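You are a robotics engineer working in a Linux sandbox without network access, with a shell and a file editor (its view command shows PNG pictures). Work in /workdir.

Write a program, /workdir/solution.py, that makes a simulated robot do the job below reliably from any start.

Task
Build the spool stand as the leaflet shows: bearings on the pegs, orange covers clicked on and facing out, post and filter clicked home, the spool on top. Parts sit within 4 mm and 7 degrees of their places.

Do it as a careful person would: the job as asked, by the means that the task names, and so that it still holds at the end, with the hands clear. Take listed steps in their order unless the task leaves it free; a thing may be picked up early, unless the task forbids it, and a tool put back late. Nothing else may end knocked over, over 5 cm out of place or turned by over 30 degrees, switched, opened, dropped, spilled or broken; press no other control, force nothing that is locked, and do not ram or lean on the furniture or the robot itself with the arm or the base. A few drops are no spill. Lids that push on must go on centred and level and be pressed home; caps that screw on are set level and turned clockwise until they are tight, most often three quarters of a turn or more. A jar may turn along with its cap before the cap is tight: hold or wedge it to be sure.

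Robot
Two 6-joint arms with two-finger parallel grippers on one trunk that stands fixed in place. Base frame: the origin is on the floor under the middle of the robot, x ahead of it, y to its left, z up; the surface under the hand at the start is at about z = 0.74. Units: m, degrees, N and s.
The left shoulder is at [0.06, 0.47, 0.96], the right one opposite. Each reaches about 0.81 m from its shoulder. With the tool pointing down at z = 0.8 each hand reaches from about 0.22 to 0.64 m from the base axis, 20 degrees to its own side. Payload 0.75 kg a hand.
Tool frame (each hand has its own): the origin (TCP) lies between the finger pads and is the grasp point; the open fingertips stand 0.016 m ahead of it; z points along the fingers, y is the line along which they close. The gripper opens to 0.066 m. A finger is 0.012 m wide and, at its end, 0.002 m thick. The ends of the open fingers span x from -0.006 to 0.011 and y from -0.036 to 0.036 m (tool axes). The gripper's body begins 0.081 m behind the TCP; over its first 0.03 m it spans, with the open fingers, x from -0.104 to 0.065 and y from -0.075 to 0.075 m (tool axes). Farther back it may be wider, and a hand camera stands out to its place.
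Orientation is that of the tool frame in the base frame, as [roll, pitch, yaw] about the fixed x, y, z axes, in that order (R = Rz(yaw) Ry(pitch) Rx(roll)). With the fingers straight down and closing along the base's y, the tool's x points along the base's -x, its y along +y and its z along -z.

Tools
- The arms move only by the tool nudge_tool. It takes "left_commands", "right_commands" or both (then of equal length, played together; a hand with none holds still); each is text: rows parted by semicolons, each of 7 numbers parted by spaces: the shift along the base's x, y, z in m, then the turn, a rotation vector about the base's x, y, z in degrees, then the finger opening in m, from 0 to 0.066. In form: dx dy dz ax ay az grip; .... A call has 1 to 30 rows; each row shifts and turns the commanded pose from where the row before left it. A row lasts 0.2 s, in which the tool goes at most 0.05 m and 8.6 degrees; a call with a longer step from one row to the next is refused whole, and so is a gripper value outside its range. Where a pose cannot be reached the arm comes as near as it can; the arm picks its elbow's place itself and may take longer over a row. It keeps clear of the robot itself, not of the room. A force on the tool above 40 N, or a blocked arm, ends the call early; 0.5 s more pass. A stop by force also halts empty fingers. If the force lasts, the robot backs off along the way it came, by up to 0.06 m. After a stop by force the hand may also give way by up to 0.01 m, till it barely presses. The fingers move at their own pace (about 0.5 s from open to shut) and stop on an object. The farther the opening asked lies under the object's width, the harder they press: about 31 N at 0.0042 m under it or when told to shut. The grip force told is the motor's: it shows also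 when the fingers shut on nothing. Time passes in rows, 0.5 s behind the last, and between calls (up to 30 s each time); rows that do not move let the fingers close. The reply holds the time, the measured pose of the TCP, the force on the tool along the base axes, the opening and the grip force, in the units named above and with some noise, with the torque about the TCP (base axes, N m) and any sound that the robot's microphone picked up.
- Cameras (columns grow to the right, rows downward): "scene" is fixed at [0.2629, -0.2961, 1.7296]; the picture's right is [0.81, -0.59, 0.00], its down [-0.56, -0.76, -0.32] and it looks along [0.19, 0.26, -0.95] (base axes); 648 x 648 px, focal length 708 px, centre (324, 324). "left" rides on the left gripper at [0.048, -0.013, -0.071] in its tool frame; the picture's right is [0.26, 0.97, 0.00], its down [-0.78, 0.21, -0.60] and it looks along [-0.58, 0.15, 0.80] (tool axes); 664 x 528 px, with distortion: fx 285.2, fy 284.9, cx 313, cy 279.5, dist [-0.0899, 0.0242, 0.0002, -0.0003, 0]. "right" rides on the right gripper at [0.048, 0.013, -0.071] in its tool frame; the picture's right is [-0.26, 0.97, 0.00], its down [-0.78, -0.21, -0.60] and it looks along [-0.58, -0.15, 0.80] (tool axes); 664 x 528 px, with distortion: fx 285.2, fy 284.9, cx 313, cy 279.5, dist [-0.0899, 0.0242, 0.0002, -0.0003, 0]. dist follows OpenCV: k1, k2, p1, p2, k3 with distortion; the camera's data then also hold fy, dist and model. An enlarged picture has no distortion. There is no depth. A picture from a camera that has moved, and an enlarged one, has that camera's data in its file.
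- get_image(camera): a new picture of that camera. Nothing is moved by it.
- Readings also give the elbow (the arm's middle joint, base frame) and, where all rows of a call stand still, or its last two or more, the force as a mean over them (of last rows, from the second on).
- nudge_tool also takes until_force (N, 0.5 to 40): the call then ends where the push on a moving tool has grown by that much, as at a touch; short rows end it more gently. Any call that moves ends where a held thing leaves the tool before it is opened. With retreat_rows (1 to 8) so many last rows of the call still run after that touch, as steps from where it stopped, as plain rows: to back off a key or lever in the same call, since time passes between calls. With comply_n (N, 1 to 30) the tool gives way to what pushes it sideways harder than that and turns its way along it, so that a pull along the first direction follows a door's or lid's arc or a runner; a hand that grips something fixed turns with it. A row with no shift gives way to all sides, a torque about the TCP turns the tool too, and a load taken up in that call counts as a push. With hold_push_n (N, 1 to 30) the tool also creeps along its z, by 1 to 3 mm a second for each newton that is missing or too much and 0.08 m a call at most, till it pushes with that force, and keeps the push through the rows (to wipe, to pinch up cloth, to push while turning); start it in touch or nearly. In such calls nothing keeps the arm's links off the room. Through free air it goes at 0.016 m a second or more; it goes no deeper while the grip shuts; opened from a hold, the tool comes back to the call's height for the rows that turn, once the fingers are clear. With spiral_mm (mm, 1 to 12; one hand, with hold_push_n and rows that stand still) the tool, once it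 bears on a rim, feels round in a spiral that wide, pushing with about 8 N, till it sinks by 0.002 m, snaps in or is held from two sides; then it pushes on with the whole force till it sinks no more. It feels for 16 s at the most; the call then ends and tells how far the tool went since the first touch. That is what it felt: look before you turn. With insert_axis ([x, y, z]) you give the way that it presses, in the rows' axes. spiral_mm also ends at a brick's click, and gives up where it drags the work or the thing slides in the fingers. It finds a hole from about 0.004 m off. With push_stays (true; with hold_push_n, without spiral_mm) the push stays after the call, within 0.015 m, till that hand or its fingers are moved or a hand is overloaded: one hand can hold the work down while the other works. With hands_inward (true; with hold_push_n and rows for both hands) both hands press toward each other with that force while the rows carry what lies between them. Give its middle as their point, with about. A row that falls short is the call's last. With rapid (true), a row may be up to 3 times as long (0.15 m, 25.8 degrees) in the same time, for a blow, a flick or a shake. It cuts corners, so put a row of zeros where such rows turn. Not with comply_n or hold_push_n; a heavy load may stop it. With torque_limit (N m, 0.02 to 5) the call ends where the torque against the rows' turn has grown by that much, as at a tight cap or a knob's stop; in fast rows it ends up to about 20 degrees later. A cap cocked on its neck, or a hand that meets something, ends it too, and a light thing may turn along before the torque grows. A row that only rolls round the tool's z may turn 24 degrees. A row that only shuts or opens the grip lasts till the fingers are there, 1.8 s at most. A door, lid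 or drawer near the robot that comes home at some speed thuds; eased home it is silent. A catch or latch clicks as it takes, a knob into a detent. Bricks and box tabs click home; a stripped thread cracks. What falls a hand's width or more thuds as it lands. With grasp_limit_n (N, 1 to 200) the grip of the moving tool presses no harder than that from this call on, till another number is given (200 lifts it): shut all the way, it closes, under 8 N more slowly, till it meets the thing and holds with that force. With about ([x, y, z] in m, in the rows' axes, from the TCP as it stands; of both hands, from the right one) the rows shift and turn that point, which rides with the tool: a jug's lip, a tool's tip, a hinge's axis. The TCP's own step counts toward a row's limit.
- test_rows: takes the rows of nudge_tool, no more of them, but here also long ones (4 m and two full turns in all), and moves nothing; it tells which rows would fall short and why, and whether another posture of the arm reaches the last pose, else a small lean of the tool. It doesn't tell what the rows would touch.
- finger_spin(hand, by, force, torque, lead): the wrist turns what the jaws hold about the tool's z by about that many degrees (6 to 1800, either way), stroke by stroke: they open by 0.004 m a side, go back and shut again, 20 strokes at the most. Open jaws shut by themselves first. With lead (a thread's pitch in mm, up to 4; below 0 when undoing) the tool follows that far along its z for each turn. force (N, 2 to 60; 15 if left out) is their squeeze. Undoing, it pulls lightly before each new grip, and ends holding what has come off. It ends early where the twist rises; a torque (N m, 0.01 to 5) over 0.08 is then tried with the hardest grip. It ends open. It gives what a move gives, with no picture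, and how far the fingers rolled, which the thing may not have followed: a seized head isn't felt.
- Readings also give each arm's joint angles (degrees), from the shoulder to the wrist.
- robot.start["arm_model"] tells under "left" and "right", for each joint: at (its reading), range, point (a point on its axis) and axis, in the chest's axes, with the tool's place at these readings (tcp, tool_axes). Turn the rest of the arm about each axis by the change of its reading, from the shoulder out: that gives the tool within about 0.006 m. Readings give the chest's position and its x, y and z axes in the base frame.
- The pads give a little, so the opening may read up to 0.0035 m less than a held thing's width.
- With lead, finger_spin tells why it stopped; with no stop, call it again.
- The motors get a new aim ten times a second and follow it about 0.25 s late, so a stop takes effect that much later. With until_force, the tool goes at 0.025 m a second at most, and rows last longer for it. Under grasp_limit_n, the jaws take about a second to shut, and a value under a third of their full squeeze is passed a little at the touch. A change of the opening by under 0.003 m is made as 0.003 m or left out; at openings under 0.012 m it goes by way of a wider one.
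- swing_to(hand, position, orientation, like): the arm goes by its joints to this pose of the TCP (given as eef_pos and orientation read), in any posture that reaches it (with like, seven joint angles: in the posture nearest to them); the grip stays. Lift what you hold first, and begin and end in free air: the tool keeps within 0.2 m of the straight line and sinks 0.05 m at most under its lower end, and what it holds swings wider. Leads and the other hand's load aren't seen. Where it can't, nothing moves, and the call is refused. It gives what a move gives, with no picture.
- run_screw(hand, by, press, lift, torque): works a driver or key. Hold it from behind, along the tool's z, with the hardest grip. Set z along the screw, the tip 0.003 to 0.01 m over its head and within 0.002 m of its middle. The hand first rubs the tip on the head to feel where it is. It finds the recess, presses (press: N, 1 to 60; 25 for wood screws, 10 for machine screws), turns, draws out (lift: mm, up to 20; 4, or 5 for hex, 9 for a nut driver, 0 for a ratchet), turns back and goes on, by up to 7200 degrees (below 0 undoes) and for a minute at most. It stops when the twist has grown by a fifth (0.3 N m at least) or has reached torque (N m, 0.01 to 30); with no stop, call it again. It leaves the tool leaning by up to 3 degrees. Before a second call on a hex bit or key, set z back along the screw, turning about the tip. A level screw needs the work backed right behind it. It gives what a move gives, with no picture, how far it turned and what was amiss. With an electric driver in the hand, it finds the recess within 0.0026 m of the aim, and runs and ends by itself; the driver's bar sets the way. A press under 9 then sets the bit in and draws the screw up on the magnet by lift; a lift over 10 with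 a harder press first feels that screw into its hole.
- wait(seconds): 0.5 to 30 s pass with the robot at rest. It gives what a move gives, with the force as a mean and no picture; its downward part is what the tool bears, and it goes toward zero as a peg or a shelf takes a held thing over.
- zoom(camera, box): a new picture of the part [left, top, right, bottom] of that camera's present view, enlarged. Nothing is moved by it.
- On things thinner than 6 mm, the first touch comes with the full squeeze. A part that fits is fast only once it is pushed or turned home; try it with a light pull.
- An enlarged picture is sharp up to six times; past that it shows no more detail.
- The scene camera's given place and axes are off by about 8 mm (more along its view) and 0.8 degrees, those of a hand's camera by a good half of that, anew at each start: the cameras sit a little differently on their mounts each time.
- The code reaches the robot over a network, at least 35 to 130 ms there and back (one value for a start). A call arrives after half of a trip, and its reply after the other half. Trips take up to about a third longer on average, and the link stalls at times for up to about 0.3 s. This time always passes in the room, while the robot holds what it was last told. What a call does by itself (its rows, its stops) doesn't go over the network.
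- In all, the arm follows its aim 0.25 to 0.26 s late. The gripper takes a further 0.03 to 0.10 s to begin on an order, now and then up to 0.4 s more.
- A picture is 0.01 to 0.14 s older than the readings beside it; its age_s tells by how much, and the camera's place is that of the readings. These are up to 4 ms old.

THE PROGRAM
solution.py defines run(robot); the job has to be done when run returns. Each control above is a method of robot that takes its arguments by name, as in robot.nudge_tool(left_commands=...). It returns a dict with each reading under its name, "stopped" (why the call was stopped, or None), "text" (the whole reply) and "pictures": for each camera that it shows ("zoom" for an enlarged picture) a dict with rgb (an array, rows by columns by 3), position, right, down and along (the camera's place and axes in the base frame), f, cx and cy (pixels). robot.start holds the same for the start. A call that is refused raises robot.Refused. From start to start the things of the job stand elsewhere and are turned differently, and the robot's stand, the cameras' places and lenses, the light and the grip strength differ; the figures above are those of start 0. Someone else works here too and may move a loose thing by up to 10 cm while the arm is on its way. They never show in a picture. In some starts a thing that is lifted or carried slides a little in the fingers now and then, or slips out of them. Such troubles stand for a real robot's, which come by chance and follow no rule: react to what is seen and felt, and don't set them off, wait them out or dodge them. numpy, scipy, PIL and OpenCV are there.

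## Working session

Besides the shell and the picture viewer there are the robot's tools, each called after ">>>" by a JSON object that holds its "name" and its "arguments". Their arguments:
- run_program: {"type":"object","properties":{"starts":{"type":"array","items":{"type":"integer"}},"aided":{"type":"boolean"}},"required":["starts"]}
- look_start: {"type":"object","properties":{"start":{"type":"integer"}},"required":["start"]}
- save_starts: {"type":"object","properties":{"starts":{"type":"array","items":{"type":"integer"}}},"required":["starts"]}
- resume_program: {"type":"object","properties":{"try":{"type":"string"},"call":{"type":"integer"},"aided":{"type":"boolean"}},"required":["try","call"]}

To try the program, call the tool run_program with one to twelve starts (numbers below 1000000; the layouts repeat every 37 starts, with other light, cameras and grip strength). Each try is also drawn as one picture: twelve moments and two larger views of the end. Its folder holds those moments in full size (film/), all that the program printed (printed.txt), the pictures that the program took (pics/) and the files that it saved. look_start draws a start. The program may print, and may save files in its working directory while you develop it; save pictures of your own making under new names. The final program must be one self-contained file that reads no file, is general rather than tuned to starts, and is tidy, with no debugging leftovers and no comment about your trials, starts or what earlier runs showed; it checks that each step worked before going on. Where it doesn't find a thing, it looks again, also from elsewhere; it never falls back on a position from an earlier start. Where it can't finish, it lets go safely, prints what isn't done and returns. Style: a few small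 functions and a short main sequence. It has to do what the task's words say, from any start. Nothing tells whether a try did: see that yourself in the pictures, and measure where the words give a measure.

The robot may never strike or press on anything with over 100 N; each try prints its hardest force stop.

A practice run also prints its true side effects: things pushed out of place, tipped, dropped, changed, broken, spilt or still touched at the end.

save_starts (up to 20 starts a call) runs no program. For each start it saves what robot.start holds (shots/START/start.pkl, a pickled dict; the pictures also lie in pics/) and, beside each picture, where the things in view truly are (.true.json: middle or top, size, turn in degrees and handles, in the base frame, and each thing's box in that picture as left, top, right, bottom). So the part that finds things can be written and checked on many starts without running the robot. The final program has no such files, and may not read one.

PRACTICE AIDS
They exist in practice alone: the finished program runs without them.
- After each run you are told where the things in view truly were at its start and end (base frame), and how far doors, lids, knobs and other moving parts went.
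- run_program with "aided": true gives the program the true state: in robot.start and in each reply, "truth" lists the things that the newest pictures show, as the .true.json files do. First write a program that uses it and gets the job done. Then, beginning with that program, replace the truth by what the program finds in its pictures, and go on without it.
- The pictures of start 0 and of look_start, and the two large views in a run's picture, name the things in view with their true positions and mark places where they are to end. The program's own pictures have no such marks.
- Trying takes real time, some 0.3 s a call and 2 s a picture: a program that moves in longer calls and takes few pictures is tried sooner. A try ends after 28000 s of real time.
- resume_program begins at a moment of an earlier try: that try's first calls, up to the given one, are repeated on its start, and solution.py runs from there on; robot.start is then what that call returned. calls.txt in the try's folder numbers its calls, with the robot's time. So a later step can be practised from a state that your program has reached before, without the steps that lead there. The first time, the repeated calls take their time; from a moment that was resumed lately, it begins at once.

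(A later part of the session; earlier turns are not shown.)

View /workdir/v/a.png

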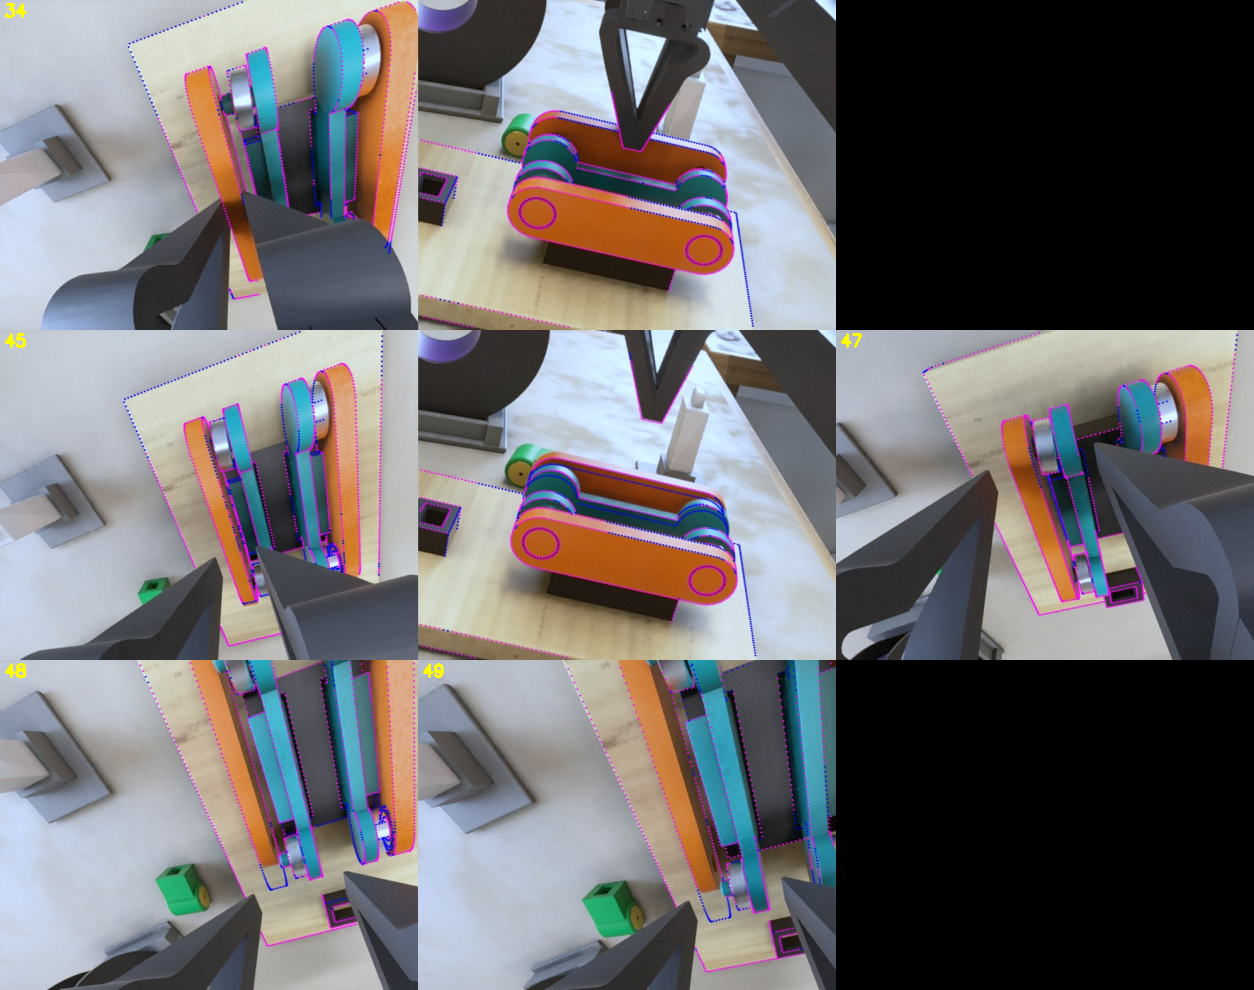

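```bash
cd /workdir && ls && wc -l src/*.py && cat src/a_geom.py src/b_shapes.py
```

```text
dev
lg.sh
log.txt
mk.sh
old
pics
runs
sh.py
shots
solution.py
src
start0
tools.py
v
   59 src/a_geom.py
  103 src/b_shapes.py
  112 src/c_parts.py
  242 src/d_vision.py
   49 src/e_kin.py
   69 src/f_survey.py
  201 src/g_plan.py
  154 src/h_arm.py
  123 src/i_cell.py
  269 src/j_skills.py
   66 src/k_main.py
 1447 total
import contextlib
import functools
import itertools

import cv2
import numpy as np
from scipy.optimize import least_squares
from scipy.spatial import ConvexHull
from scipy.spatial.transform import Rotation

# ---------------------------------------------------------------- geometry
# Lengths are in mm and angles in degrees; a pose is a 4 x 4 matrix.

X, Y, Z = np.eye(3)
SAME = np.eye(4)
TABLE = 740.0
norm, inv = np.linalg.norm, np.linalg.inv


def unit(v):
    return np.asarray(v, float) / (norm(v, axis=-1, keepdims=True) + 1e-12)


def pose(at=(0, 0, 0), axes=np.eye(3)):
    T = np.eye(4)
    T[:3, :3], T[:3, 3] = axes, at
    return T


def turn(vector, about=(0, 0, 0)):
    R = cv2.Rodrigues(np.radians(np.asarray(vector, float)))[0]
    return pose(about - R @ np.asarray(about, float), R)


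def facing(z, y, at=(0, 0, 0)):
    """The pose with this z axis and a y axis as near to the given one as can be."""
    z = unit(z)
    x = unit(np.cross(y, z))
    return pose(at, np.c_[x, np.cross(z, x), z])


def apply(T, points):
    return np.asarray(points, float) @ T[:3, :3].T + T[:3, 3]


def gap(A, B):
    """The shift and the rotation vector that take pose A to pose B."""
    R = Rotation.from_matrix(B[:3, :3] @ A[:3, :3].T)
    return np.r_[B[:3, 3] - A[:3, 3], R.as_rotvec(degrees=True)]


def moved(T, step):
    return pose(T[:3, 3] + step[:3], turn(step[3:])[:3, :3] @ T[:3, :3])


def angle(a, b):
    return np.degrees(np.arccos(np.clip(unit(a) @ unit(b), -1, 1)))


# ------------------------------------------------------------------ shapes

def box(x, y, z):
    """Corners of a box; a single number stands for the range from minus to plus it."""
    return np.array(list(itertools.product(*[(-r, r) if np.isscalar(r) else r for r in (x, y, z)])), float)


def rectangle(x, y, z):
    return box(x, y, [z])[[0, 1, 3, 2]]


def ring(radius, z, x=0.0, sides=36):
    a = np.linspace(0, 2 * np.pi, sides, endpoint=False)
    return np.c_[x + radius * np.cos(a), radius * np.sin(a), np.full(sides, z)]


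def drum(radius, z, x=0.0, sides=36):
    return np.vstack([ring(radius, h, x, sides) for h in z])


def along_edges(edges, spacing):
    """Rows of point, direction and whatever else is known of an edge, at even steps along each."""
    rows = []
    for a, b, *known in edges:
        n = max(1, round(norm(b - a) / spacing))
        rows.append(np.c_[a + np.outer((np.arange(n) + 0.5) / n, b - a), [np.hstack([unit(b - a), *known])] * n])
    return np.vstack(rows)


class Shape:
    """Convex solids (colour, corners) with flat marks on them (colour, outline, normal)."""

    def __init__(self, solids, marks=(), spacing=1.5):
        self.colours = np.array([item[0] for item in [*solids, *marks]])
        self.corners = np.vstack([corners for _, corners in solids])
        self.low, self.high = self.corners.min(0), self.corners.max(0)
        self.middle = (self.low + self.high) / 2
        self.radius = norm(self.corners - self.middle, axis=1).max()
        self.planes, edges = [], []
        for k, (_, corners) in enumerate(solids):
            hull = ConvexHull(corners)
            normals = hull.equations[:, :3]
            self.planes.append(np.unique(hull.equations.round(4), axis=0))
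            edges += [(*corners[np.delete(hull.simplices[i], side)], normals[i], normals[j], normals[i] + normals[j], k)
                      for (i, side), j in np.ndenumerate(hull.neighbors) if j > i and normals[i] @ normals[j] < 0.9999]
        self.skin = np.r_[self.corners, along_edges(edges, 2 * spacing)[:, :3]]
        for k, (_, outline, normal) in enumerate(marks, len(solids)):
            edges += [(a, b, normal, normal, unit(a - outline.mean(0)), k) for a, b in zip(outline, np.roll(outline, 1, 0))]
        rows = along_edges(edges, spacing)
        for k, planes in enumerate(self.planes):
            buried = (rows[:, :3] @ planes[:, :3].T + planes[:, 3]).max(1) < 0.05
            rows = rows[~buried | (rows[:, -1] == k) | (rows[:, -1] >= len(solids))]
        self.points, self.tangents, self.n1, self.n2, self.outward = np.split(rows[:, :-1], 5, axis=1)
        self.colour, self.printed = self.colours[rows[:, -1].astype(int)], rows[:, -1] >= len(solids)

    def distance(self, points, limit):
        """How near the points come to the solids (own axes), at most the limit."""
        near = points[((points > self.low - limit) & (points < self.high + limit)).all(1)]
        if not len(near):
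            return limit
        return min(limit, *((near @ planes[:, :3].T + planes[:, 3]).max(1).min() for planes in self.planes))

    def hides(self, eye, points):
        """Which points lie behind one of the solids as seen from the eye (own axes)."""
        hidden = np.zeros(len(points), bool)
        rays = points - eye
        ends = 1 - 0.6 / norm(rays, axis=1)
        for planes in self.planes:
            height = planes[:, :3] @ eye + planes[:, 3] + 0.05
            slope = rays @ planes[:, :3].T
            t = -height / np.where(abs(slope) < 1e-9, 1e-9, slope)
            enter = np.where(slope < 0, t, 0).max(1, initial=0)
            hidden |= (height.max() > 0) & (enter < np.minimum(np.where(slope >= 0, t, 1).min(1, initial=1), ends))
        return hidden


class Body:
    """A shape at a pose."""

    def __init__(self, shape, at=None):
        self.shape, self.pose = shape, at

    @property
    def middle(self):
        return apply(self.pose, self.shape.middle)


def shift_all(bodies, change):
    for body in bodies:
        body.pose = change @ body.pose


def clearance(these, those, limit):
    """The least distance between two sets of bodies, at most the limit."""
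    for a, b in itertools.product(these, those):
        if norm(a.middle - b.middle) < a.shape.radius + b.shape.radius + limit:
            T = inv(a.pose) @ b.pose
            limit = b.shape.distance(apply(inv(T), a.shape.skin), a.shape.distance(apply(T, b.shape.skin), limit))
            if limit < 0:
                break
    return limit
```

```bash
cd /workdir && cat src/c_parts.py
```

```text
# ------------------------------------------------------------------- parts

def lying(rotation, height=0.0):
    return turn(rotation), height


FLAT = lying(0 * X)


class Kind(Shape):
    """A shape that can be looked for.

    clue: a colour, where that is on the part, and about how wide it shows.
    rests: each way in which it may lie, the usual one first, as a turn and a height over the table.
    twins: turns that leave it the same.
    pinches: a point, an axis and a width at which fingers can hold it. depths: how far their tips go past that point.
    """

    def __init__(self, name, solids, marks=(), clue=None, rests=(FLAT,), twins=(SAME,), pinches=(), depths=(1, 3, 6), spacing=1.5):
        super().__init__(solids, marks, spacing)
        self.name, self.clue, self.twins, self.pinches, self.depths = name, clue, twins, pinches, depths
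        self.rests = [pose((TABLE + height - apply(T, self.corners)[:, 2].min()) * Z) @ T for T, height in rests]


def on_sheet(outline):
    return apply(pose([0, -96.5, 0]) @ turn(54.3 * X), outline)


def across(points):
    return points[:, [0, 2, 1]]


HALF_TURNS = (SAME, turn(180 * Z))
SHEET = turn(54.3 * X)[:3, 2]

BASE = Kind(
    'base',
    [('wood', box(70, (-119.8, 74.9), (3.5, 15))), ('black', box(26.5, 32, (15, 33.4))),
     ('black', box(14, (-107.3, -85.3), (15, 29.4)))],
    [('any', rectangle(5.1, 26.9, 33.4) + 13.25 * s * X, Z) for s in (-1, 1)]
    + [('any', rectangle(9.75, 6.7, 29.4) - 96.3 * Y, Z)],
    clue=('black', (0, 0, 28), 62), rests=[lying(0 * X, 3.5)], spacing=2)
FRAME = Kind(
    'frame',
    [('teal', corners) for corners in [
        drum(14, (0, 7), -40), drum(14, (0, 7), 40), box(40, (-14, 1.9), (0, 7)), box(21.9, (-13.9, -4.2), (7, 15.3)),
        np.r_[box(25, (-32.2, -14), (0, 7)), box(23.65, (-34, -14), (1, 6))],
        *(np.r_[drum(3.8, (7, 19.4), x, 16), ring(3.15, 20.5, x, 16)] for x in (-40, 40))]],
    clue=('teal', (0, -10, 7), 56), rests=[FLAT, lying(155 * X), lying(-90 * X), lying(-129 * X)],
    pinches=[((0, -24, 5.5), X, 50), ((0, -16, 5.5), Y, 36), ((-42, 0, 5.5), Y, 28), ((42, 0, 5.5), Y, 28),
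             ((0, -8, 7.6), Z, 15.3), ((0, -25, 3.5), Z, 7)])
COVER = Kind(
    'cover', [('orange', np.r_[drum(14, (0, 9), -40), drum(14, (0, 9), 40)])],
    [('any', ring(radius, 9, x), Z) for x in (-40, 40) for radius in (7.7, 8.7)],
    clue=('orange', (0, 0, 6), 56), rests=[FLAT, lying(180 * X), lying(90 * X)], twins=HALF_TURNS,
    pinches=[((x, 0, 6), Y, 28) for x in (-35, 0, 35)] + [((0, y, 4.5), Z, 9) for y in (-9, 9)])
BEARING = Kind(
    'bearing', [('steel', drum(11, (-3.5, 3.5)))],
    [(colour, ring(radius, 3.5 * s), s * Z) for s in (-1, 1) for colour, radius in (('red', 9.3), ('steel', 6))],
    clue=('red', (0, 0, 3.5), 12), rests=[lying(0 * X, 12), FLAT, lying(90 * X)],
    twins=[turn(a * Z) @ flip for a in range(0, 360, 15) for flip in (SAME, turn(180 * X))],
    pinches=[((0, 0, z), X, 22) for z in (0, 2.5)], depths=(3, 5.5))
POST = Kind(
    'post',
    [('pale', box(11, 8, (14, 58))), ('pale', box(8, 5, (0, 14))),
     ('pale', np.r_[box(6, 3.25, (58, 67)), box(5.2, 2.45, (58, 68.5))])],
    clue=('grey', (0, 0, 36), 36), rests=[lying(90 * X), lying(90 * Y)], twins=HALF_TURNS,
    pinches=[((0, 0, z), axis, width) for z in (50, 25) for axis, width in ((X, 22), (Y, 16))])
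FILTER = Kind(
    'filter', [('green', box(11.2, 10.2, (0, 17.6))), ('green', across(drum(11, (-12, 12))) + 23.6 * Z)],
    [('any', across(ring(8.4, 12.5 * s)) + 23.6 * Z, s * Y) for s in (-1, 1)],
    clue=('green', (0, 0, 17), 30), rests=[lying(90 * Y), lying(82 * X), FLAT], twins=HALF_TURNS,
    pinches=[((0, 0, 9), X, 22.4), ((0, 0, 9), Y, 20.4), ((0, 0, 23.6), Y, 25), ((0, 0, 21), X, 22.4)])
SPOOL = Kind(
    'spool',
    [('black', drum(70, (19.65, 22.5), 0, 72)), ('black', drum(70, (-22.5, -19.65), 0, 72)),
     ('purple', drum(58, (-19.65, 19.65), 0, 72))],
    [('any', ring(26, 22.5 * s), s * Z) for s in (-1, 1)],
    clue=('purple', (0, 0, 0), 60), rests=[lying(90 * X, 7), lying(90 * X), FLAT], twins=(SAME, turn(180 * Y)),
    pinches=[((0, 52, 0), Z, 45)], depths=[6], spacing=3)
RACK = Kind('rack', [('black', box(98, 18, (0, 5)))] + [('', drum(6, (5, 12), x, 8)) for x in (-78, -26, 26, 78)],
            clue=('black', (0, 0, 5), 78), twins=HALF_TURNS, spacing=3)
HOLDER_SOLIDS = [('pale', box(25, 25, (0, 5))), ('pale', box(14, 11, (5, 19)))]
HOLDER = Kind('holder', HOLDER_SOLIDS)
HELD_POST = Kind('post in its holder', [*HOLDER_SOLIDS, ('pale', box(11, 8, (19, 63.5))), ('pale', box(6, 3.25, (63.5, 74)))],
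                 clue=('grey', (0, 0, 15), 56))
CHOCK = Kind('chock', [('', box(55, 36, (0, 20)))], spacing=4)
LEAFLET = Kind(
    'leaflet', [('pale', np.r_[on_sheet(box(210, (0, 326), [0])), box(210, [96.5], [0])])],
    [('black', on_sheet(rectangle((104, 171), (27, 67), 0)), SHEET), ('wood', on_sheet(rectangle((79, 174), (10, 84), 0)), SHEET),
     ('black', on_sheet(ring(23, 0) + [-19, 66, 0]), SHEET), ('black', on_sheet(ring(16, 0) + [-147, 59, 0]), SHEET)],
    clue=('purple', on_sheet([-24, 68, 0]), 18), spacing=8)


STAND = Body(Shape([('', box((-100, 172), 500, (700, 834)))], spacing=10), SAME)
NEIGHBOUR = Shape([('', box((200, 900), (0, 400), (700, 805)))], spacing=10)
WRIST = Shape([('', box((120, 330), 38, 38))], spacing=6)
PALM = Shape([('', corners) for corners in [
    box((-25, 35), 80, (-109, -75)), box((35, 70), 31, (-105, -65)), box((-117, -57), 32, (-140, -87)),
    box((-57, -20), 20, (-135, -76)), box(43, 40, (-240, -104))]], spacing=4)
PADS, EYE = pose([3.6, 0, 12]), np.array([48, 0, -71])


@functools.cache
def fingers(opening):
    sections = [box(x, np.add(y, opening / 2), [z]) for x, y, z in [
        ((-1.4, 8.6), (0, 2), 16), ((-14.1, 15.7), (3.5, 17.5), -20), ((-17, 17.3), (4.3, 21), -28),
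        ((-27, 28), (6, 25.5), -48), (20, (6.5, 25.5), -72)]]
    pieces = [('black', sections[:2]), ('', sections[1:3]), ('', sections[2:])]
    return Shape([(colour, np.vstack(piece) * [1, s, 1]) for colour, piece in pieces for s in (-1, 1)])
```

```bash
cd /workdir && cat src/d_vision.py
```

```text
# ------------------------------------------------------------------ vision

# Hue, tolerance and least chroma of each colour, where the table counts as neutral.
HUES = {'red': (26, 14, 0.12), 'orange': (52, 12, 0.14), 'wood': (72, 25, 0.04), 'green': (173, 20, 0.15),
        'teal': (211, 19, 0.13), 'grey': (250, 45, 0.025), 'purple': (290, 18, 0.12)}


def ramp(x, low, high):
    return np.clip((x - low) / (high - low), 0, 1)


class View:
    """A picture without distortion, with the pose of its camera and the fingers in front of it."""

    def __init__(self, picture, table_colour, at, mount, fingers):
        self.rgb = np.float32(picture['rgb'] / table_colour)
        self.soft = cv2.GaussianBlur(self.rgb, (0, 0), 0.7)
        self.f, self.centre = picture['f'], np.array([picture['cx'], picture['cy']]) - 0.5
        self.size = np.array(self.rgb.shape[1::-1])
        self.pose, self.mount, self.fingers = at, mount, fingers
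        self.maps = {}

    def project(self, points):
        local = apply(inv(self.pose), points)
        depth = np.maximum(local[..., 2:], 1.0)
        return self.f * local[..., :2] / depth + self.centre, depth[..., 0]

    def onto(self, pixel, height):
        """Where the ray through a pixel comes down to this height."""
        ray = self.pose[:3, :3] @ np.r_[(pixel - self.centre) / self.f, 1]
        return self.pose[:3, 3] + ray * (height - self.pose[2, 3]) / min(ray[2], -1e-3)

    def likeness(self, colour):
        """How much each pixel looks like a colour, from 0 to 1."""
        if colour not in self.maps:
            rgb = self.soft
            if colour == 'grey':
                rgb = rgb / (cv2.medianBlur(np.uint8(np.clip(rgb, 0, 1.7) * 150), 121) / 150 + 0.01)
            r, g, b = np.moveaxis(rgb / (rgb.sum(2, keepdims=True) + 0.15), 2, 0)
            chroma = (r - g) / 2 ** 0.5 + 1j * (r + g - 2 * b) / 6 ** 0.5
            lit = ramp(self.soft.max(2), 0.25, 0.4)
            if colour in HUES:
                hue, tolerance, least = HUES[colour]
                off = abs(np.angle(chroma * np.exp(-1j * np.radians(hue)), deg=True))
                like = ramp(off / tolerance, 1.3, 0.7) * ramp(abs(chroma) / least, 0.5, 1) * (lit if least < 0.1 else 1)
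            elif colour == 'black':
                like = ramp(rgb.max(2), 0.7, 0.4)
            elif colour == 'pale':
                like = ramp(abs(chroma), 0.14, 0.09) * lit
            else:
                like = 1 - self.likeness('red') if colour == 'steel' else np.ones_like(lit)
            self.maps[colour] = np.float32(like)
        return self.maps[colour]


def sample(image, spots):
    return cv2.remap(image, np.float32(spots), None, cv2.INTER_LINEAR, borderMode=cv2.BORDER_REPLICATE)


def in_front(view, body, others):
    """Those of the others that may hide some of a body."""
    eye = view.pose[:3, 3]
    ray = body.middle - eye
    return [other for other in others for way in [other.middle - eye]
            if norm(way - ray * np.clip(way @ ray / (ray @ ray), 0, 1)) < other.shape.radius + body.shape.radius]


class Edges:
    """The edge points of a body that a view should show."""

    def __init__(self, view, body, others=()):
        self.view, self.body, shape = view, body, body.shape
        rays = unit(apply(inv(body.pose), view.pose[:3, 3]) - shape.points)
        c1, c2 = (rays * shape.n1).sum(1), (rays * shape.n2).sum(1)
        crease = (np.minimum(c1, c2) > 0.1) & (((shape.n1 * shape.n2).sum(1) < 0.85) | shape.printed)
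        index = np.flatnonzero(((c1 * c2 < 0) & ~shape.printed | crease) & (shape.colour != ''))
        self.whole = len(index)
        world = apply(body.pose, shape.points[index])
        pixel, depth = view.project(world)
        shown = ((pixel > 3) & (pixel < view.size - 4)).all(1) & (depth > 15)
        for other in {body, *in_front(view, body, [*others, Body(view.fingers, view.pose @ inv(view.mount))])}:
            back = inv(other.pose)
            shown[shown] = ~other.shape.hides(apply(back, view.pose[:3, 3]), apply(back, world[shown]))
        index, world, self.pixel = index[shown], world[shown], pixel[shown]
        self.points, self.colour, self.count = shape.points[index], shape.colour[index], len(index)
        self.border = (~crease | shape.printed)[index] & (self.colour != 'any')
        self.scale = view.f / np.median(depth[shown]) if self.count else 1.0
        self.along, outward = (unit(view.project(world + 0.1 * v[index] @ body.pose[:3, :3].T)[0] - self.pixel)
                               for v in (shape.tangents, shape.outward))
        self.normal = self.along[:, ::-1] * [1, -1]
        self.normal *= np.where((self.normal * outward).sum(1) < 0, -1, 1)[:, None]

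    def likeness(self, spots, chosen=slice(None)):
        """How much the picture has each point's own colour at that point's row of spots."""
        like = np.zeros(spots.shape[:2], np.float32)
        for colour in set(self.colour[chosen]):
            own = self.colour[chosen] == colour
            like[own] = sample(self.view.likeness(colour), spots[own])
        return like

    def contrast(self, shifts, step):
        """The mean contrast across the borders for each of some shifts across the picture."""
        chosen = np.flatnonzero(self.border)[::1 + self.border.sum() // 90]
        sides = [np.float32(self.pixel[chosen, None] + self.scale * (shifts + way * step * self.normal[chosen, None])) for way in (-1, 1)]
        inner, outer = (self.likeness(side, chosen) for side in sides)
        change = np.square(np.subtract(*(sample(self.view.soft, side) for side in sides))) @ np.ones(3, np.float32)
        return (inner - outer + 0.5 * inner * outer * change / (change + 0.15 ** 2)).mean(0)

    def scan(self, reach):
        """Note the picture's edges within reach of each point."""
        self.step = step = max(1.0, reach * self.scale / 14)
        n = max(5, int(reach * self.scale / step)) + 4
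        offsets = step * np.arange(-n, n + 1)
        spots = self.pixel[:, None] + offsets[:, None] * self.normal[:, None]
        soft = cv2.GaussianBlur(self.view.rgb, (0, 0), 0.8 * step)
        strip = np.mean([sample(soft, spots + k * step * self.along[:, None]) for k in (-1.5, 0, 1.5)], 0)
        slope = norm(strip[:, 2:] - strip[:, :-2], axis=2)
        before, peak, after = slope[:, 1:-3], slope[:, 2:-2], slope[:, 3:-1]
        self.offsets = offsets[3:-3] + step * np.clip((after - before) / (4 * peak - 2 * before - 2 * after + 1e-6), -0.5, 0.5)
        like = self.likeness(spots)
        inner, outer = like[:, :-6], like[:, 6:]
        self.strength = (peak > before) * (peak >= after) * peak ** 2 / (peak ** 2 + 0.06 ** 2) * inner * np.where(
            self.border[:, None], 1 - 0.6 * outer, 0.5 * outer)
        return self

    def match(self, width):
        """For each point: where it is, how far its edge lies off, a weight, and the direction of that."""
        view = self.view
        world = apply(self.body.pose, self.points)
        pixel, depth = view.project(world)
        off = self.offsets - ((pixel - self.pixel) * self.normal).sum(1)[:, None]
        weights = self.strength * np.exp(-0.5 * (off / max(width * self.scale, 0.8 * self.step)) ** 2)
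        total = weights.sum(1)
        slant = -((pixel - view.centre) * self.normal).sum(1) / view.f
        off = (weights * off).sum(1) / (total + 1e-9) * depth / view.f
        return world, off, total / (total + 0.25), np.c_[self.normal, slant] @ view.pose[:3, :3].T

    def found(self):
        """How many of the border points lie on an edge of the picture."""
        return int(np.sum(self.match(0.3)[2][self.border] > 0.4))


class Group:
    """Bodies and views that move as one; the spread is how far they may be off along and about the pivot's axes."""

    def __init__(self, members, pivot, spread):
        self.members, self.pivot, self.total = members, pivot, np.zeros(6)
        self.prior = (np.asarray(spread, float) + 1e-4) ** -2

    def move(self, step):
        self.total = self.total + step
        shift_all(self.members, self.pivot @ moved(SAME, step) @ inv(self.pivot))

    def shift(self, way):
        self.move(np.r_[way @ self.pivot[:3, :3], 0, 0, 0])

    def slopes(self, edges, points, directions):
        """How each kind of move takes edge points along their directions, as their view sees it."""
        axes, sign = self.pivot[:3, :3], (edges.body in self.members) - (edges.view in self.members)
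        return sign * np.c_[directions @ axes, np.radians(np.cross(points - self.pivot[:3, 3], directions)) @ axes]


def fit(views, bodies, groups, reach, others=()):
    """Move the groups till the bodies' edges lie on the pictures' edges; gives the matched edges."""
    prior = np.concatenate([group.prior for group in groups])
    while True:
        edges = [Edges(view, body, [*bodies, *others]) for view in views for body in bodies
                 if any((body in group.members) != (view in group.members) for group in groups)]
        edges = [e.scan(reach) for e in edges if e.count]
        for width in reach * np.array([0.6, 0.6, 0.45, 0.45, 0.3, 0.3, 0.2, 0.2]):
            H, g = np.diag(prior), -prior * np.concatenate([group.total for group in groups])
            for e in edges:
                world, off, weight, direction = e.match(width)
                J = np.hstack([group.slopes(e, world, direction) for group in groups])
                weight = weight / (0.15 + 1.0 / e.scale + 0.3 * width) ** 2
                H += J.T @ (J * weight[:, None])
                g += J.T @ (weight * off)
            for group, step in zip(groups, np.linalg.solve(H, g).reshape(-1, 6)):
                group.move(step)
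        if reach < 1.3:
            return edges
        reach /= 2


def best_fit(view, body, group, starts, reach, others=()):
    """Fit a body from several starting steps, and keep the fit that the view bears out best."""
    first, total, results = body.pose, group.total, []
    for start in starts:
        body.pose, group.total = first, total
        group.move(start)
        group.shift(align(view, [body], reach, others)[1])
        edges = fit([view], [body], [group], 2, others)
        score = sum((e.match(0.3)[2] - 0.35).sum() for e in edges) - 0.3 * group.prior @ group.total ** 2
        results.append((score, body.pose, group.total))
    _, body.pose, group.total = max(results, key=lambda r: r[0])


def support(edges, body, doubt=5):
    """The share of a body's border that the pictures bear out."""
    own = [e for e in edges if e.body is body]
    return sum(e.found() for e in own) / (sum(e.border.sum() for e in own) + doubt)


def spots(view, kind, rests, others):
    """Resting poses of a kind at the patches of its colour that have about its size."""
    colour, point, size = kind.clue
    _, _, stats, centres = cv2.connectedComponentsWithStats(np.uint8(view.likeness(colour) > 0.5))
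    for (area, centre), rest in itertools.product(zip(stats[1:, 4], centres[1:]), rests):
        own = apply(rest, point)
        spot = view.onto(centre, own[2])
        width = area ** 0.5 * view.project(spot)[1] / view.f
        taken = any(other.shape.distance(apply(inv(other.pose), [spot]), 5) < 1 for other in others)
        if 0.45 < width / size < 1.8 and 215 < spot[0] < 850 and -750 < spot[1] < 430 and not taken:
            yield [turn(yaw * Z, spot) @ pose(spot - own) @ rest for yaw in range(0, 360, 10)]


def align(view, bodies, reach, others=()):
    """The shift of bodies across the picture at which their colours suit it best, as (contrast, shift)."""
    edges = [e for body in bodies for e in [Edges(view, body, [*bodies, *others])] if e.border.sum() > 7]
    if not edges:
        return 0.0, np.zeros(3)
    shifts = np.stack(np.meshgrid(*[np.linspace(-reach, reach, 17)] * 2), 2).reshape(-1, 2)
    contrast = np.average([e.contrast(shifts, max(1.0, reach / 8)) for e in edges], 0, [e.border.sum() ** 0.5 for e in edges])
    best = np.argmax(contrast - 0.03 * norm(shifts, axis=1) / reach)
    return contrast[best], view.pose[:3, :2] @ shifts[best]


def best_match(view, kind, guesses, reach, others=()):
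    """The guess that suits the view best once it is aligned, as (contrast, pose)."""
    tries = [(*align(view, [Body(kind, guess)], reach, others), guess) for guess in guesses]
    contrast, shift, guess = max(tries, key=lambda t: t[0])
    return contrast, pose(shift) @ guess


def sightings(view, kind, rests, spread, others=()):
    """The matched edges of all things of a kind that a view shows."""
    for guesses in spots(view, kind, rests, others):
        contrast, guess = best_match(view, kind, guesses, max(8, 0.5 * kind.radius), others)
        if contrast > 0.1:
            body = Body(kind, guess)
            body.pose = pose(view.onto(view.project(body.middle)[0], apply(guesses[0], kind.middle)[2]) - body.middle) @ guess
            yield from fit([view], [body], [Group([body], pose(body.middle), spread)], max(3, kind.radius / 7), others)
```

```bash
cd /workdir && cat src/e_kin.py src/f_survey.py src/g_plan.py
```

```text
# -------------------------------------------------------------- kinematics

LIMITS = np.array([[-175, 175], [-100, 66], [27, 172], [-165, 165], [10, 118], [-165, 165]], float)
UPPER_ARM, ELBOW_BEND, FOREARM, HAND = 305.94, 11.31, 300.0, 199.8
WEIGHTS, GIVE = np.array([0, 0, 2.08, 0, -0.41, 0, 1]) / 1.745, np.array([0, 0.17, 0.2, 0.21, 0.03, 0])
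TOOL = pose(HAND * X, np.c_[-Z, Y, X])


def shoulder(side):
    """The side is 1 for the right arm and -1 for the left."""
    return np.array([59.7, -470.0 * side, 960.2])


def links(side, q):
    """The poses of an arm's six links and of its tool."""
    steps = [pose(shoulder(side)) @ turn(side * q[0] * Z), turn(q[1] * Y), pose([60, 0, 300]) @ turn((q[2] - 90) * Y),
             turn(side * q[3] * X), pose(FOREARM * X) @ turn(q[4] * Y), turn(side * q[5] * X), TOOL]
    return list(itertools.accumulate(steps, np.matmul))


def forward(side, q):
    return links(side, q)[-1]


def backward(side, T):
    """The joint angles for a tool pose, with the elbow up; stretched out if it is too far."""
    wrist = T[:3, 3] - HAND * T[:3, 2] - shoulder(side)
    d, a, b = norm(wrist), UPPER_ARM, FOREARM
    heading = np.degrees(np.arctan2(wrist[1], wrist[0]))
    rise, near, bend = np.degrees(np.arccos(np.clip(
        [wrist[2] / d, (a * a + d * d - b * b) / (2 * a * d), (a * a + b * b - d * d) / (2 * a * b)], -1, 1)))
    R = (turn(heading * Z) @ turn((rise - near - bend + 90) * Y))[:3, :3].T @ T[:3, :3] @ TOOL[:3, :3].T
    wrist = [side * np.arctan2(R[1, 0], -R[2, 0]), np.arccos(np.clip(R[0, 0], -1, 1)), side * np.arctan2(R[0, 1], R[0, 2])]
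    return np.r_[side * heading, rise - near - ELBOW_BEND, 180 + ELBOW_BEND - bend, np.degrees(wrist)]


def sag(side, q):
    """How far the arm's weight pulls each joint from its aim."""
    heights = np.array([[link[2, 3] for link in links(side, q + step)] for step in np.eye(7, 6)]) @ WEIGHTS
    return GIVE * (heights[6] - heights[:6])


def strain(side, T):
    """A cost that grows as a tool pose takes the joints to their limits."""
    q = backward(side, T)
    slack = np.minimum(q - LIMITS[:, 0], LIMITS[:, 1] - q)
    return np.exp(-slack / 12).sum() + (q[3] / 150) ** 2 + (q[5] / 300) ** 2 if slack.min() > 0 else np.inf


# ------------------------------------------------------------------ survey

ON_TABLE = [10, 10, 2, 0.5, 0.5, 8]
COUNTS = {BASE: 1, SPOOL: 1, RACK: 1, FRAME: 2, COVER: 2}


def landmarks(views):
    """The clear sightings in views that may be centimetres off, as (edges, thing, twin)."""
    seen = []
    for kind, count in COUNTS.items():
        found = [e for view in views for e in sightings(view, kind, kind.rests[:1], [20, 20, 20, 5, 5, 10]) if e.count > 0.6 * e.whole]
        things = []
        for e in sorted(found, key=lambda e: -support([e], e.body)):
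            if support([e], e.body) < 0.75:
                break
            alike = [(norm(gap(thing.pose, e.body.pose @ twin) * [1, 1, 0, 0, 0, 1.5]), thing, twin)
                     for thing in things for twin in kind.twins]
            distance, thing, twin = min(alike, key=lambda a: a[0], default=(np.inf, None, None))
            if distance < 60:
                seen.append((e, thing, twin))
            elif len(things) < count:
                own = e.body.pose @ inv(kind.rests[0])
                yaw = np.degrees(np.arctan2(own[1, 1], own[0, 1])) - 90
                things.append(Body(kind, pose(e.body.pose[:3, 3] * [1, 1, 0]) @ turn(yaw * Z) @ kind.rests[0]))
                seen.append((e, things[-1], SAME))
    return seen


def calibrate(arms, views, doubt):
    """Find how far each joint is from its reading: all views have to agree on what lies where on the table."""
    marks = []
    for e, thing, twin in landmarks(views):
        world, off, weight, _ = e.match(0.3)
        pixel, depth = e.view.project(world)
        pixel += (off * e.view.f / depth)[:, None] * e.normal
        marks.append((e, thing, apply(inv(twin), e.points), pixel, 8 * weight / e.count ** 0.5))
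    things, usual = {thing: thing.pose for _, thing, *_ in marks}, np.array([arm.usual_offsets for arm in arms])
    spread = np.r_[doubt * np.tile([1.0, 0.8, 0.8, 2.5, 1.5, 2.5], 2), np.tile([1, 1, 1, 0.2, 0.2, 0.2], len(views)), np.full(3 * len(things), 100)]

    def misfit(x):
        offsets, shakes, slides = np.split(x * spread, [12, 12 + 6 * len(views)])
        for arm, offset in zip(arms, usual + offsets.reshape(2, 6)):
            arm.offsets = arm.usual_offsets = offset
        for view, shake in zip(views, shakes.reshape(-1, 6)):
            view.pose = moved(forward(view.arm.side, view.reading + view.arm.offsets) @ view.mount, shake)
        for (thing, start), (dx, dy, yaw) in zip(things.items(), slides.reshape(-1, 3)):
            thing.pose = moved(start, [dx, dy, 0, 0, 0, yaw])
        return np.concatenate([x, *(((e.view.project(apply(thing.pose, points))[0] - pixel) * e.normal).sum(1) * weight
                                    for e, thing, points, pixel, weight in marks)])
    misfit(least_squares(misfit, np.zeros(len(spread)), loss='soft_l1', max_nfev=25).x)


def confirm(views, body, others):
    """Fit a body on the table to all views; gives the share of it that they bear out."""
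    edges = fit(views, [body], [Group([body], pose(body.middle), ON_TABLE)], 3, others)
    return support(edges, body, 0.5 * max([e.whole for e in edges], default=1))


def find(views, kind, rests, known):
    """The things of a kind that the views show and that aren't inside known ones, as (support, body), best first."""
    found = [(confirm(views, e.body, known), e.body) for view in views for e in sightings(view, kind, rests, ON_TABLE, known)
             if support([e], e.body) > 0.3 and e.count > 0.4 * e.whole and clearance([e.body], known, 0) > -3]
    best = []
    for share, body in sorted(found, key=lambda f: -f[0]):
        if all(norm(body.middle - other.middle) > 15 for _, other in best):
            best.append((share, body))
    return best


# ---------------------------------------------------------------- planning

class Trouble(Exception):
    """A step has not worked."""


def hand(T, opening):
    return [Body(fingers(round(opening)), T), Body(PALM, T)]


def backed(T, distance):
    return T @ pose(-distance * Z)


def room(bodies, obstacles, limit):
    """How far bodies stay from the table and the obstacles, at most the limit."""
    lowest = min(apply(body.pose, body.shape.corners)[:, 2].min() for body in bodies)
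    return clearance(bodies, obstacles, min(limit, lowest - TABLE))


def hidden(part, eye, others):
    """The share of a part that other bodies hide from an eye."""
    points = apply(part.pose, part.shape.skin[::1 + len(part.shape.skin) // 60])
    return np.any([other.shape.hides(apply(inv(other.pose), eye), apply(inv(other.pose), points)) for other in others], 0).mean()


def crowding(free):
    return 6 * np.exp(-free / 1.5) if free > 1.0 else np.inf


def cheapest(options, extra_cost, count, slack=0.0):
    """The best few of (cost, option), with an extra cost that is only worked out where it can matter."""
    best = []
    for cost, option in sorted(options, key=lambda o: o[0])[:3000]:
        if cost + slack >= (best[-1][0] if len(best) == count else np.inf):
            break
        cost += extra_cost(option)
        if cost < np.inf:
            best = sorted([*best, (cost, option)], key=lambda o: o[0])[:count]
    return best


def choose(ranked, purpose):
    """The first of some (cost, option)."""
    if not ranked or ranked[0][0] == np.inf:
        raise Trouble(f'there is no way to {purpose}')
    return ranked[0][1]


class Grasp:
    """A pose of the tool in a part's axes and the part's width there; closing may twist the part."""

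    def __init__(self, tool, width, twist=0, plain=None):
        self.tool, self.width, self.twist, self.plain = tool, width, twist, tool if plain is None else plain
        self.opening = 66 if twist else min(66, width + 12)

    def on(self, part):
        T = part.pose @ self.tool
        return turn(self.twist * Z, T[:3, 3]) @ T

    def twin(self, twin):
        return Grasp(twin @ self.tool, self.width, 0, twin @ self.plain)

    def slipped(self, tool):
        return Grasp(tool, self.width, 0, self.plain)

    def squared(self):
        """The nearest tool pose at which both pads lie flat on the part."""
        pads, axis = self.tool @ PADS, self.plain[:3, 1]
        z, at = pads[:3, 2], pads[:3, 3]
        return facing(z - axis * (z @ axis), axis, at - axis * ((at - self.plain[:3, 3]) @ axis)) @ inv(PADS)


@functools.cache
def grasps(kind):
    """All (cost, grasp) in which the hand touches a part with its fingertips alone."""
    found = {}
    for (point, axis, width), sign, swing, depth in itertools.product(kind.pinches, (1, -1), range(0, 360, 15), kind.depths):
        tool = pose(point) @ turn(swing * axis) @ facing(np.roll(axis, 1), sign * axis) @ pose([-3.6, 0, depth - 16])
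        if clearance(hand(tool, width + 8), [Body(kind, SAME)], 4) > 3.3:
            edge_on = kind is BEARING and max(0, 3 - 6 * abs(unit(apply(tool, EYE))[2]))
            for twin in kind.twins:
                found[tuple((twin @ tool + 0.0123).round(1).flat)] = 1.5 / (depth + 1) + edge_on, Grasp(twin @ tool, width)
    return list(found.values())


def posture(side, T):
    """A cost of a tool pose near the table, least with the fingers straight down and the joints at ease."""
    return (angle(T[:3, 2], -Z) / 45) ** 2 + strain(side, T) if T[2, 2] < -0.45 else np.inf


def access(side, T, opening, obstacles):
    """The cost of bringing a hand to a pose along its fingers."""
    free = min(room(hand(backed(T, distance), opening), obstacles, 6) for distance in (0, 10, 30))
    return crowding(free) + 0.3 * strain(side, backed(T, 50))


def picks(side, part, obstacles):
    """The best (cost, grasp) to pick a part up."""
    options = [(cost + posture(side, grasp.on(part)) + abs(twist) / 5, grasp)
               for cost, plain in grasps(part.shape) if abs((part.pose @ plain.tool)[2, 1]) < 0.3
               for twist in ((0, -15, 15, -30, 30) if part.shape in (FRAME, COVER) else [0])
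               for grasp in [Grasp(plain.tool, plain.width, twist)]]
    return cheapest(options, lambda grasp: access(side, grasp.on(part), grasp.opening, obstacles) + crowding(
        clearance(hand(grasp.on(part), grasp.opening), [part], 6)), 120, 0.5)


def placings(side, holds, seat, obstacles, count):
    """The best of the (cost, grasp) to put a part into its seat."""
    def extra_cost(grasp):
        start, end = (seat.goal(out) @ grasp.tool for out in (seat.depth + 8, seat.stop))
        return (access(side, end, grasp.width + 6, obstacles) + 0.3 * strain(side, start)
                + crowding(room(hand(start, grasp.width) + hand(end, grasp.width), obstacles, 6)))
    return cheapest([(cost + posture(side, seat.goal() @ grasp.tool), grasp) for cost, grasp in holds], extra_cost, count, 0.3)


def meeting(kind, side, first, second, obstacles):
    """The cost and the part's pose for a hand-over from the arm on this side."""
    sharing = crowding(clearance(hand(first.tool, first.opening), hand(second.tool, second.opening), 9) - 2)
    if sharing == np.inf:
        return np.inf, None
    sharing += 4 * hidden(Body(kind, SAME), apply(backed(second.tool, 25), EYE), hand(first.tool, first.width))
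    a, b = first.tool[:3, 2], second.tool[:3, 2]
    own = facing(a + b + 0.01 * first.tool[:3, 0], side * (a - b), (first.tool[:3, 3] + second.tool[:3, 3]) / 2)
    options = []
    for at, pitch, yaw in itertools.product([(400, 30, 890), (380, 0, 960)], range(-60, 61, 30), (-25, 0, 25)):
        P = pose(at) @ turn(yaw * Z) @ turn(pitch * Y) @ facing(-Z, Y) @ inv(own)
        options.append((strain(side, P @ first.tool) + strain(-side, P @ second.tool) + (pitch / 90) ** 2 + (at[2] - 890) / 100, P))
    best = cheapest(options, lambda P: crowding(room(hand(P @ first.tool, 66) + hand(P @ second.tool, 66), obstacles, 30) - 20), 1)
    return (sharing + best[0][0] / 3, best[0][1]) if best else (np.inf, None)


def hand_over_cost(kind, side, holds, takes, obstacles, later=lambda grasp: 0.0):
    """The cost and the two grasps of the best hand-over between two lists of (cost, grasp)."""
    between = np.degrees(np.arccos(0.99999 * np.inner(*([grasp.tool[:3, 2] for _, grasp in them] for them in (holds, takes)))))
    costs = np.add.outer([cost for cost, _ in holds], [cost for cost, _ in takes]) + 2 + ((between - 130) / 60) ** 2
    options = [(costs[i, j], (holds[i][1], takes[j][1])) for i, j in zip(*np.nonzero(between > 80))]

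    def extra_cost(pair):
        cost = meeting(kind, side, *pair, obstacles)[0]
        return cost + later(pair[1]) if cost < np.inf else cost
    return (cheapest(options, extra_cost, 1, 0.7) or [(np.inf, (None, None))])[0]


def route(holds, seat, obstacles):
    """From lists of (cost, grasp) for each side: the side and grasp that lead to a seat most easily.

    The third value is the grasp with which the other hand has to take over, or None.
    """
    kind, found = seat.kind, [(np.inf, None)]
    holds = {side: own for side, own in holds.items() if own}
    for side, own in holds.items():
        alike = {grasp.twin(twin): (cost, grasp) for cost, grasp in own for twin in kind.twins}
        for cost, best in placings(side, [(cost, twin) for twin, (cost, _) in alike.items()], seat, obstacles, 1):
            found.append((cost, (side, alike[best][1], None)))
    if min(cost for cost, _ in found) < 5:
        return min(found, key=lambda o: o[0])
    last = {side: [(cost, grasp.twin(twin)) for cost, grasp in placings(side, grasps(kind), seat, obstacles, 10)
                   for twin in kind.twins] for side in (1, -1)}
    for side, own in holds.items():
        if last[-side]:
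            cost, pair = hand_over_cost(kind, side, own[:40], last[-side], obstacles)
            found.append((cost, (side, *pair)))
    for side, own in holds.items():
        if last[side] and min(cost for cost, _ in found) > (least := last[side][0][0] + 2.5) + own[0][0] + 4:
            cost, pair = hand_over_cost(kind, side, own[:5], grasps(kind), obstacles, functools.cache(
                lambda grasp: hand_over_cost(kind, -side, [(0, grasp)], last[side], obstacles)[0] - least))
            found.append((cost + least, (side, *pair)))
    return min(found, key=lambda o: o[0])


class Seat:
    """Where a kind of part belongs on another; it goes in against that one's z axis.

    Measured from home, the part first touches at depth, is surely in at bite, and is let go at stop.
    play is how far it may shift and turn in there.
    """

    def __init__(self, kind, on, at, depth=0, bite=0, stop=0, play=(0.2, 0.2, 2, 1, 1, 1)):
        self.kind, self.on, self.at = kind, on, at
        self.depth, self.bite, self.stop, self.play = depth, bite, stop, play
        self.part, self.done = None, False

    def goal(self, out=0.0):
        return self.on.part.pose @ pose(out * Z) @ self.at

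    def miss(self, part):
        """How far a part stands out of this seat, and how far it is off to the side where it has to go in."""
        off = gap(self.at, inv(self.on.part.pose) @ part.pose)
        reach = {FRAME: 25, COVER: 40, POST: 8, FILTER: 6, SPOOL: 45}.get(self.kind, 0)
        return off[2], norm([*off[:2], reach * np.radians(off[5])])


def leaflet_steps(base):
    frames = [Seat(FRAME, base, facing(s * X, Z, (9.75 * s, 0, 49.5)), 18, 15, 0, (0.7, 0.7, 1, 2.5, 0.7, 1)) for s in (1, -1)]
    rollers = [seat for frame in frames for seat in [
        *(Seat(BEARING, frame, pose((x, 0, 10.5)), 13.5, 12.4, 10) for x in (-40, 40)), Seat(COVER, frame, pose(15.45 * Z), 5, 2.6, 1)]]
    post = Seat(POST, base, pose((0, -96.3, 15.4)), 14, 11)
    return [*frames, *rollers, post, Seat(FILTER, post, pose(58 * Z), 10.5, 7.5), Seat(SPOOL, base, facing(X, Z, (0, 0, 119.9)), 4, 2)]
```

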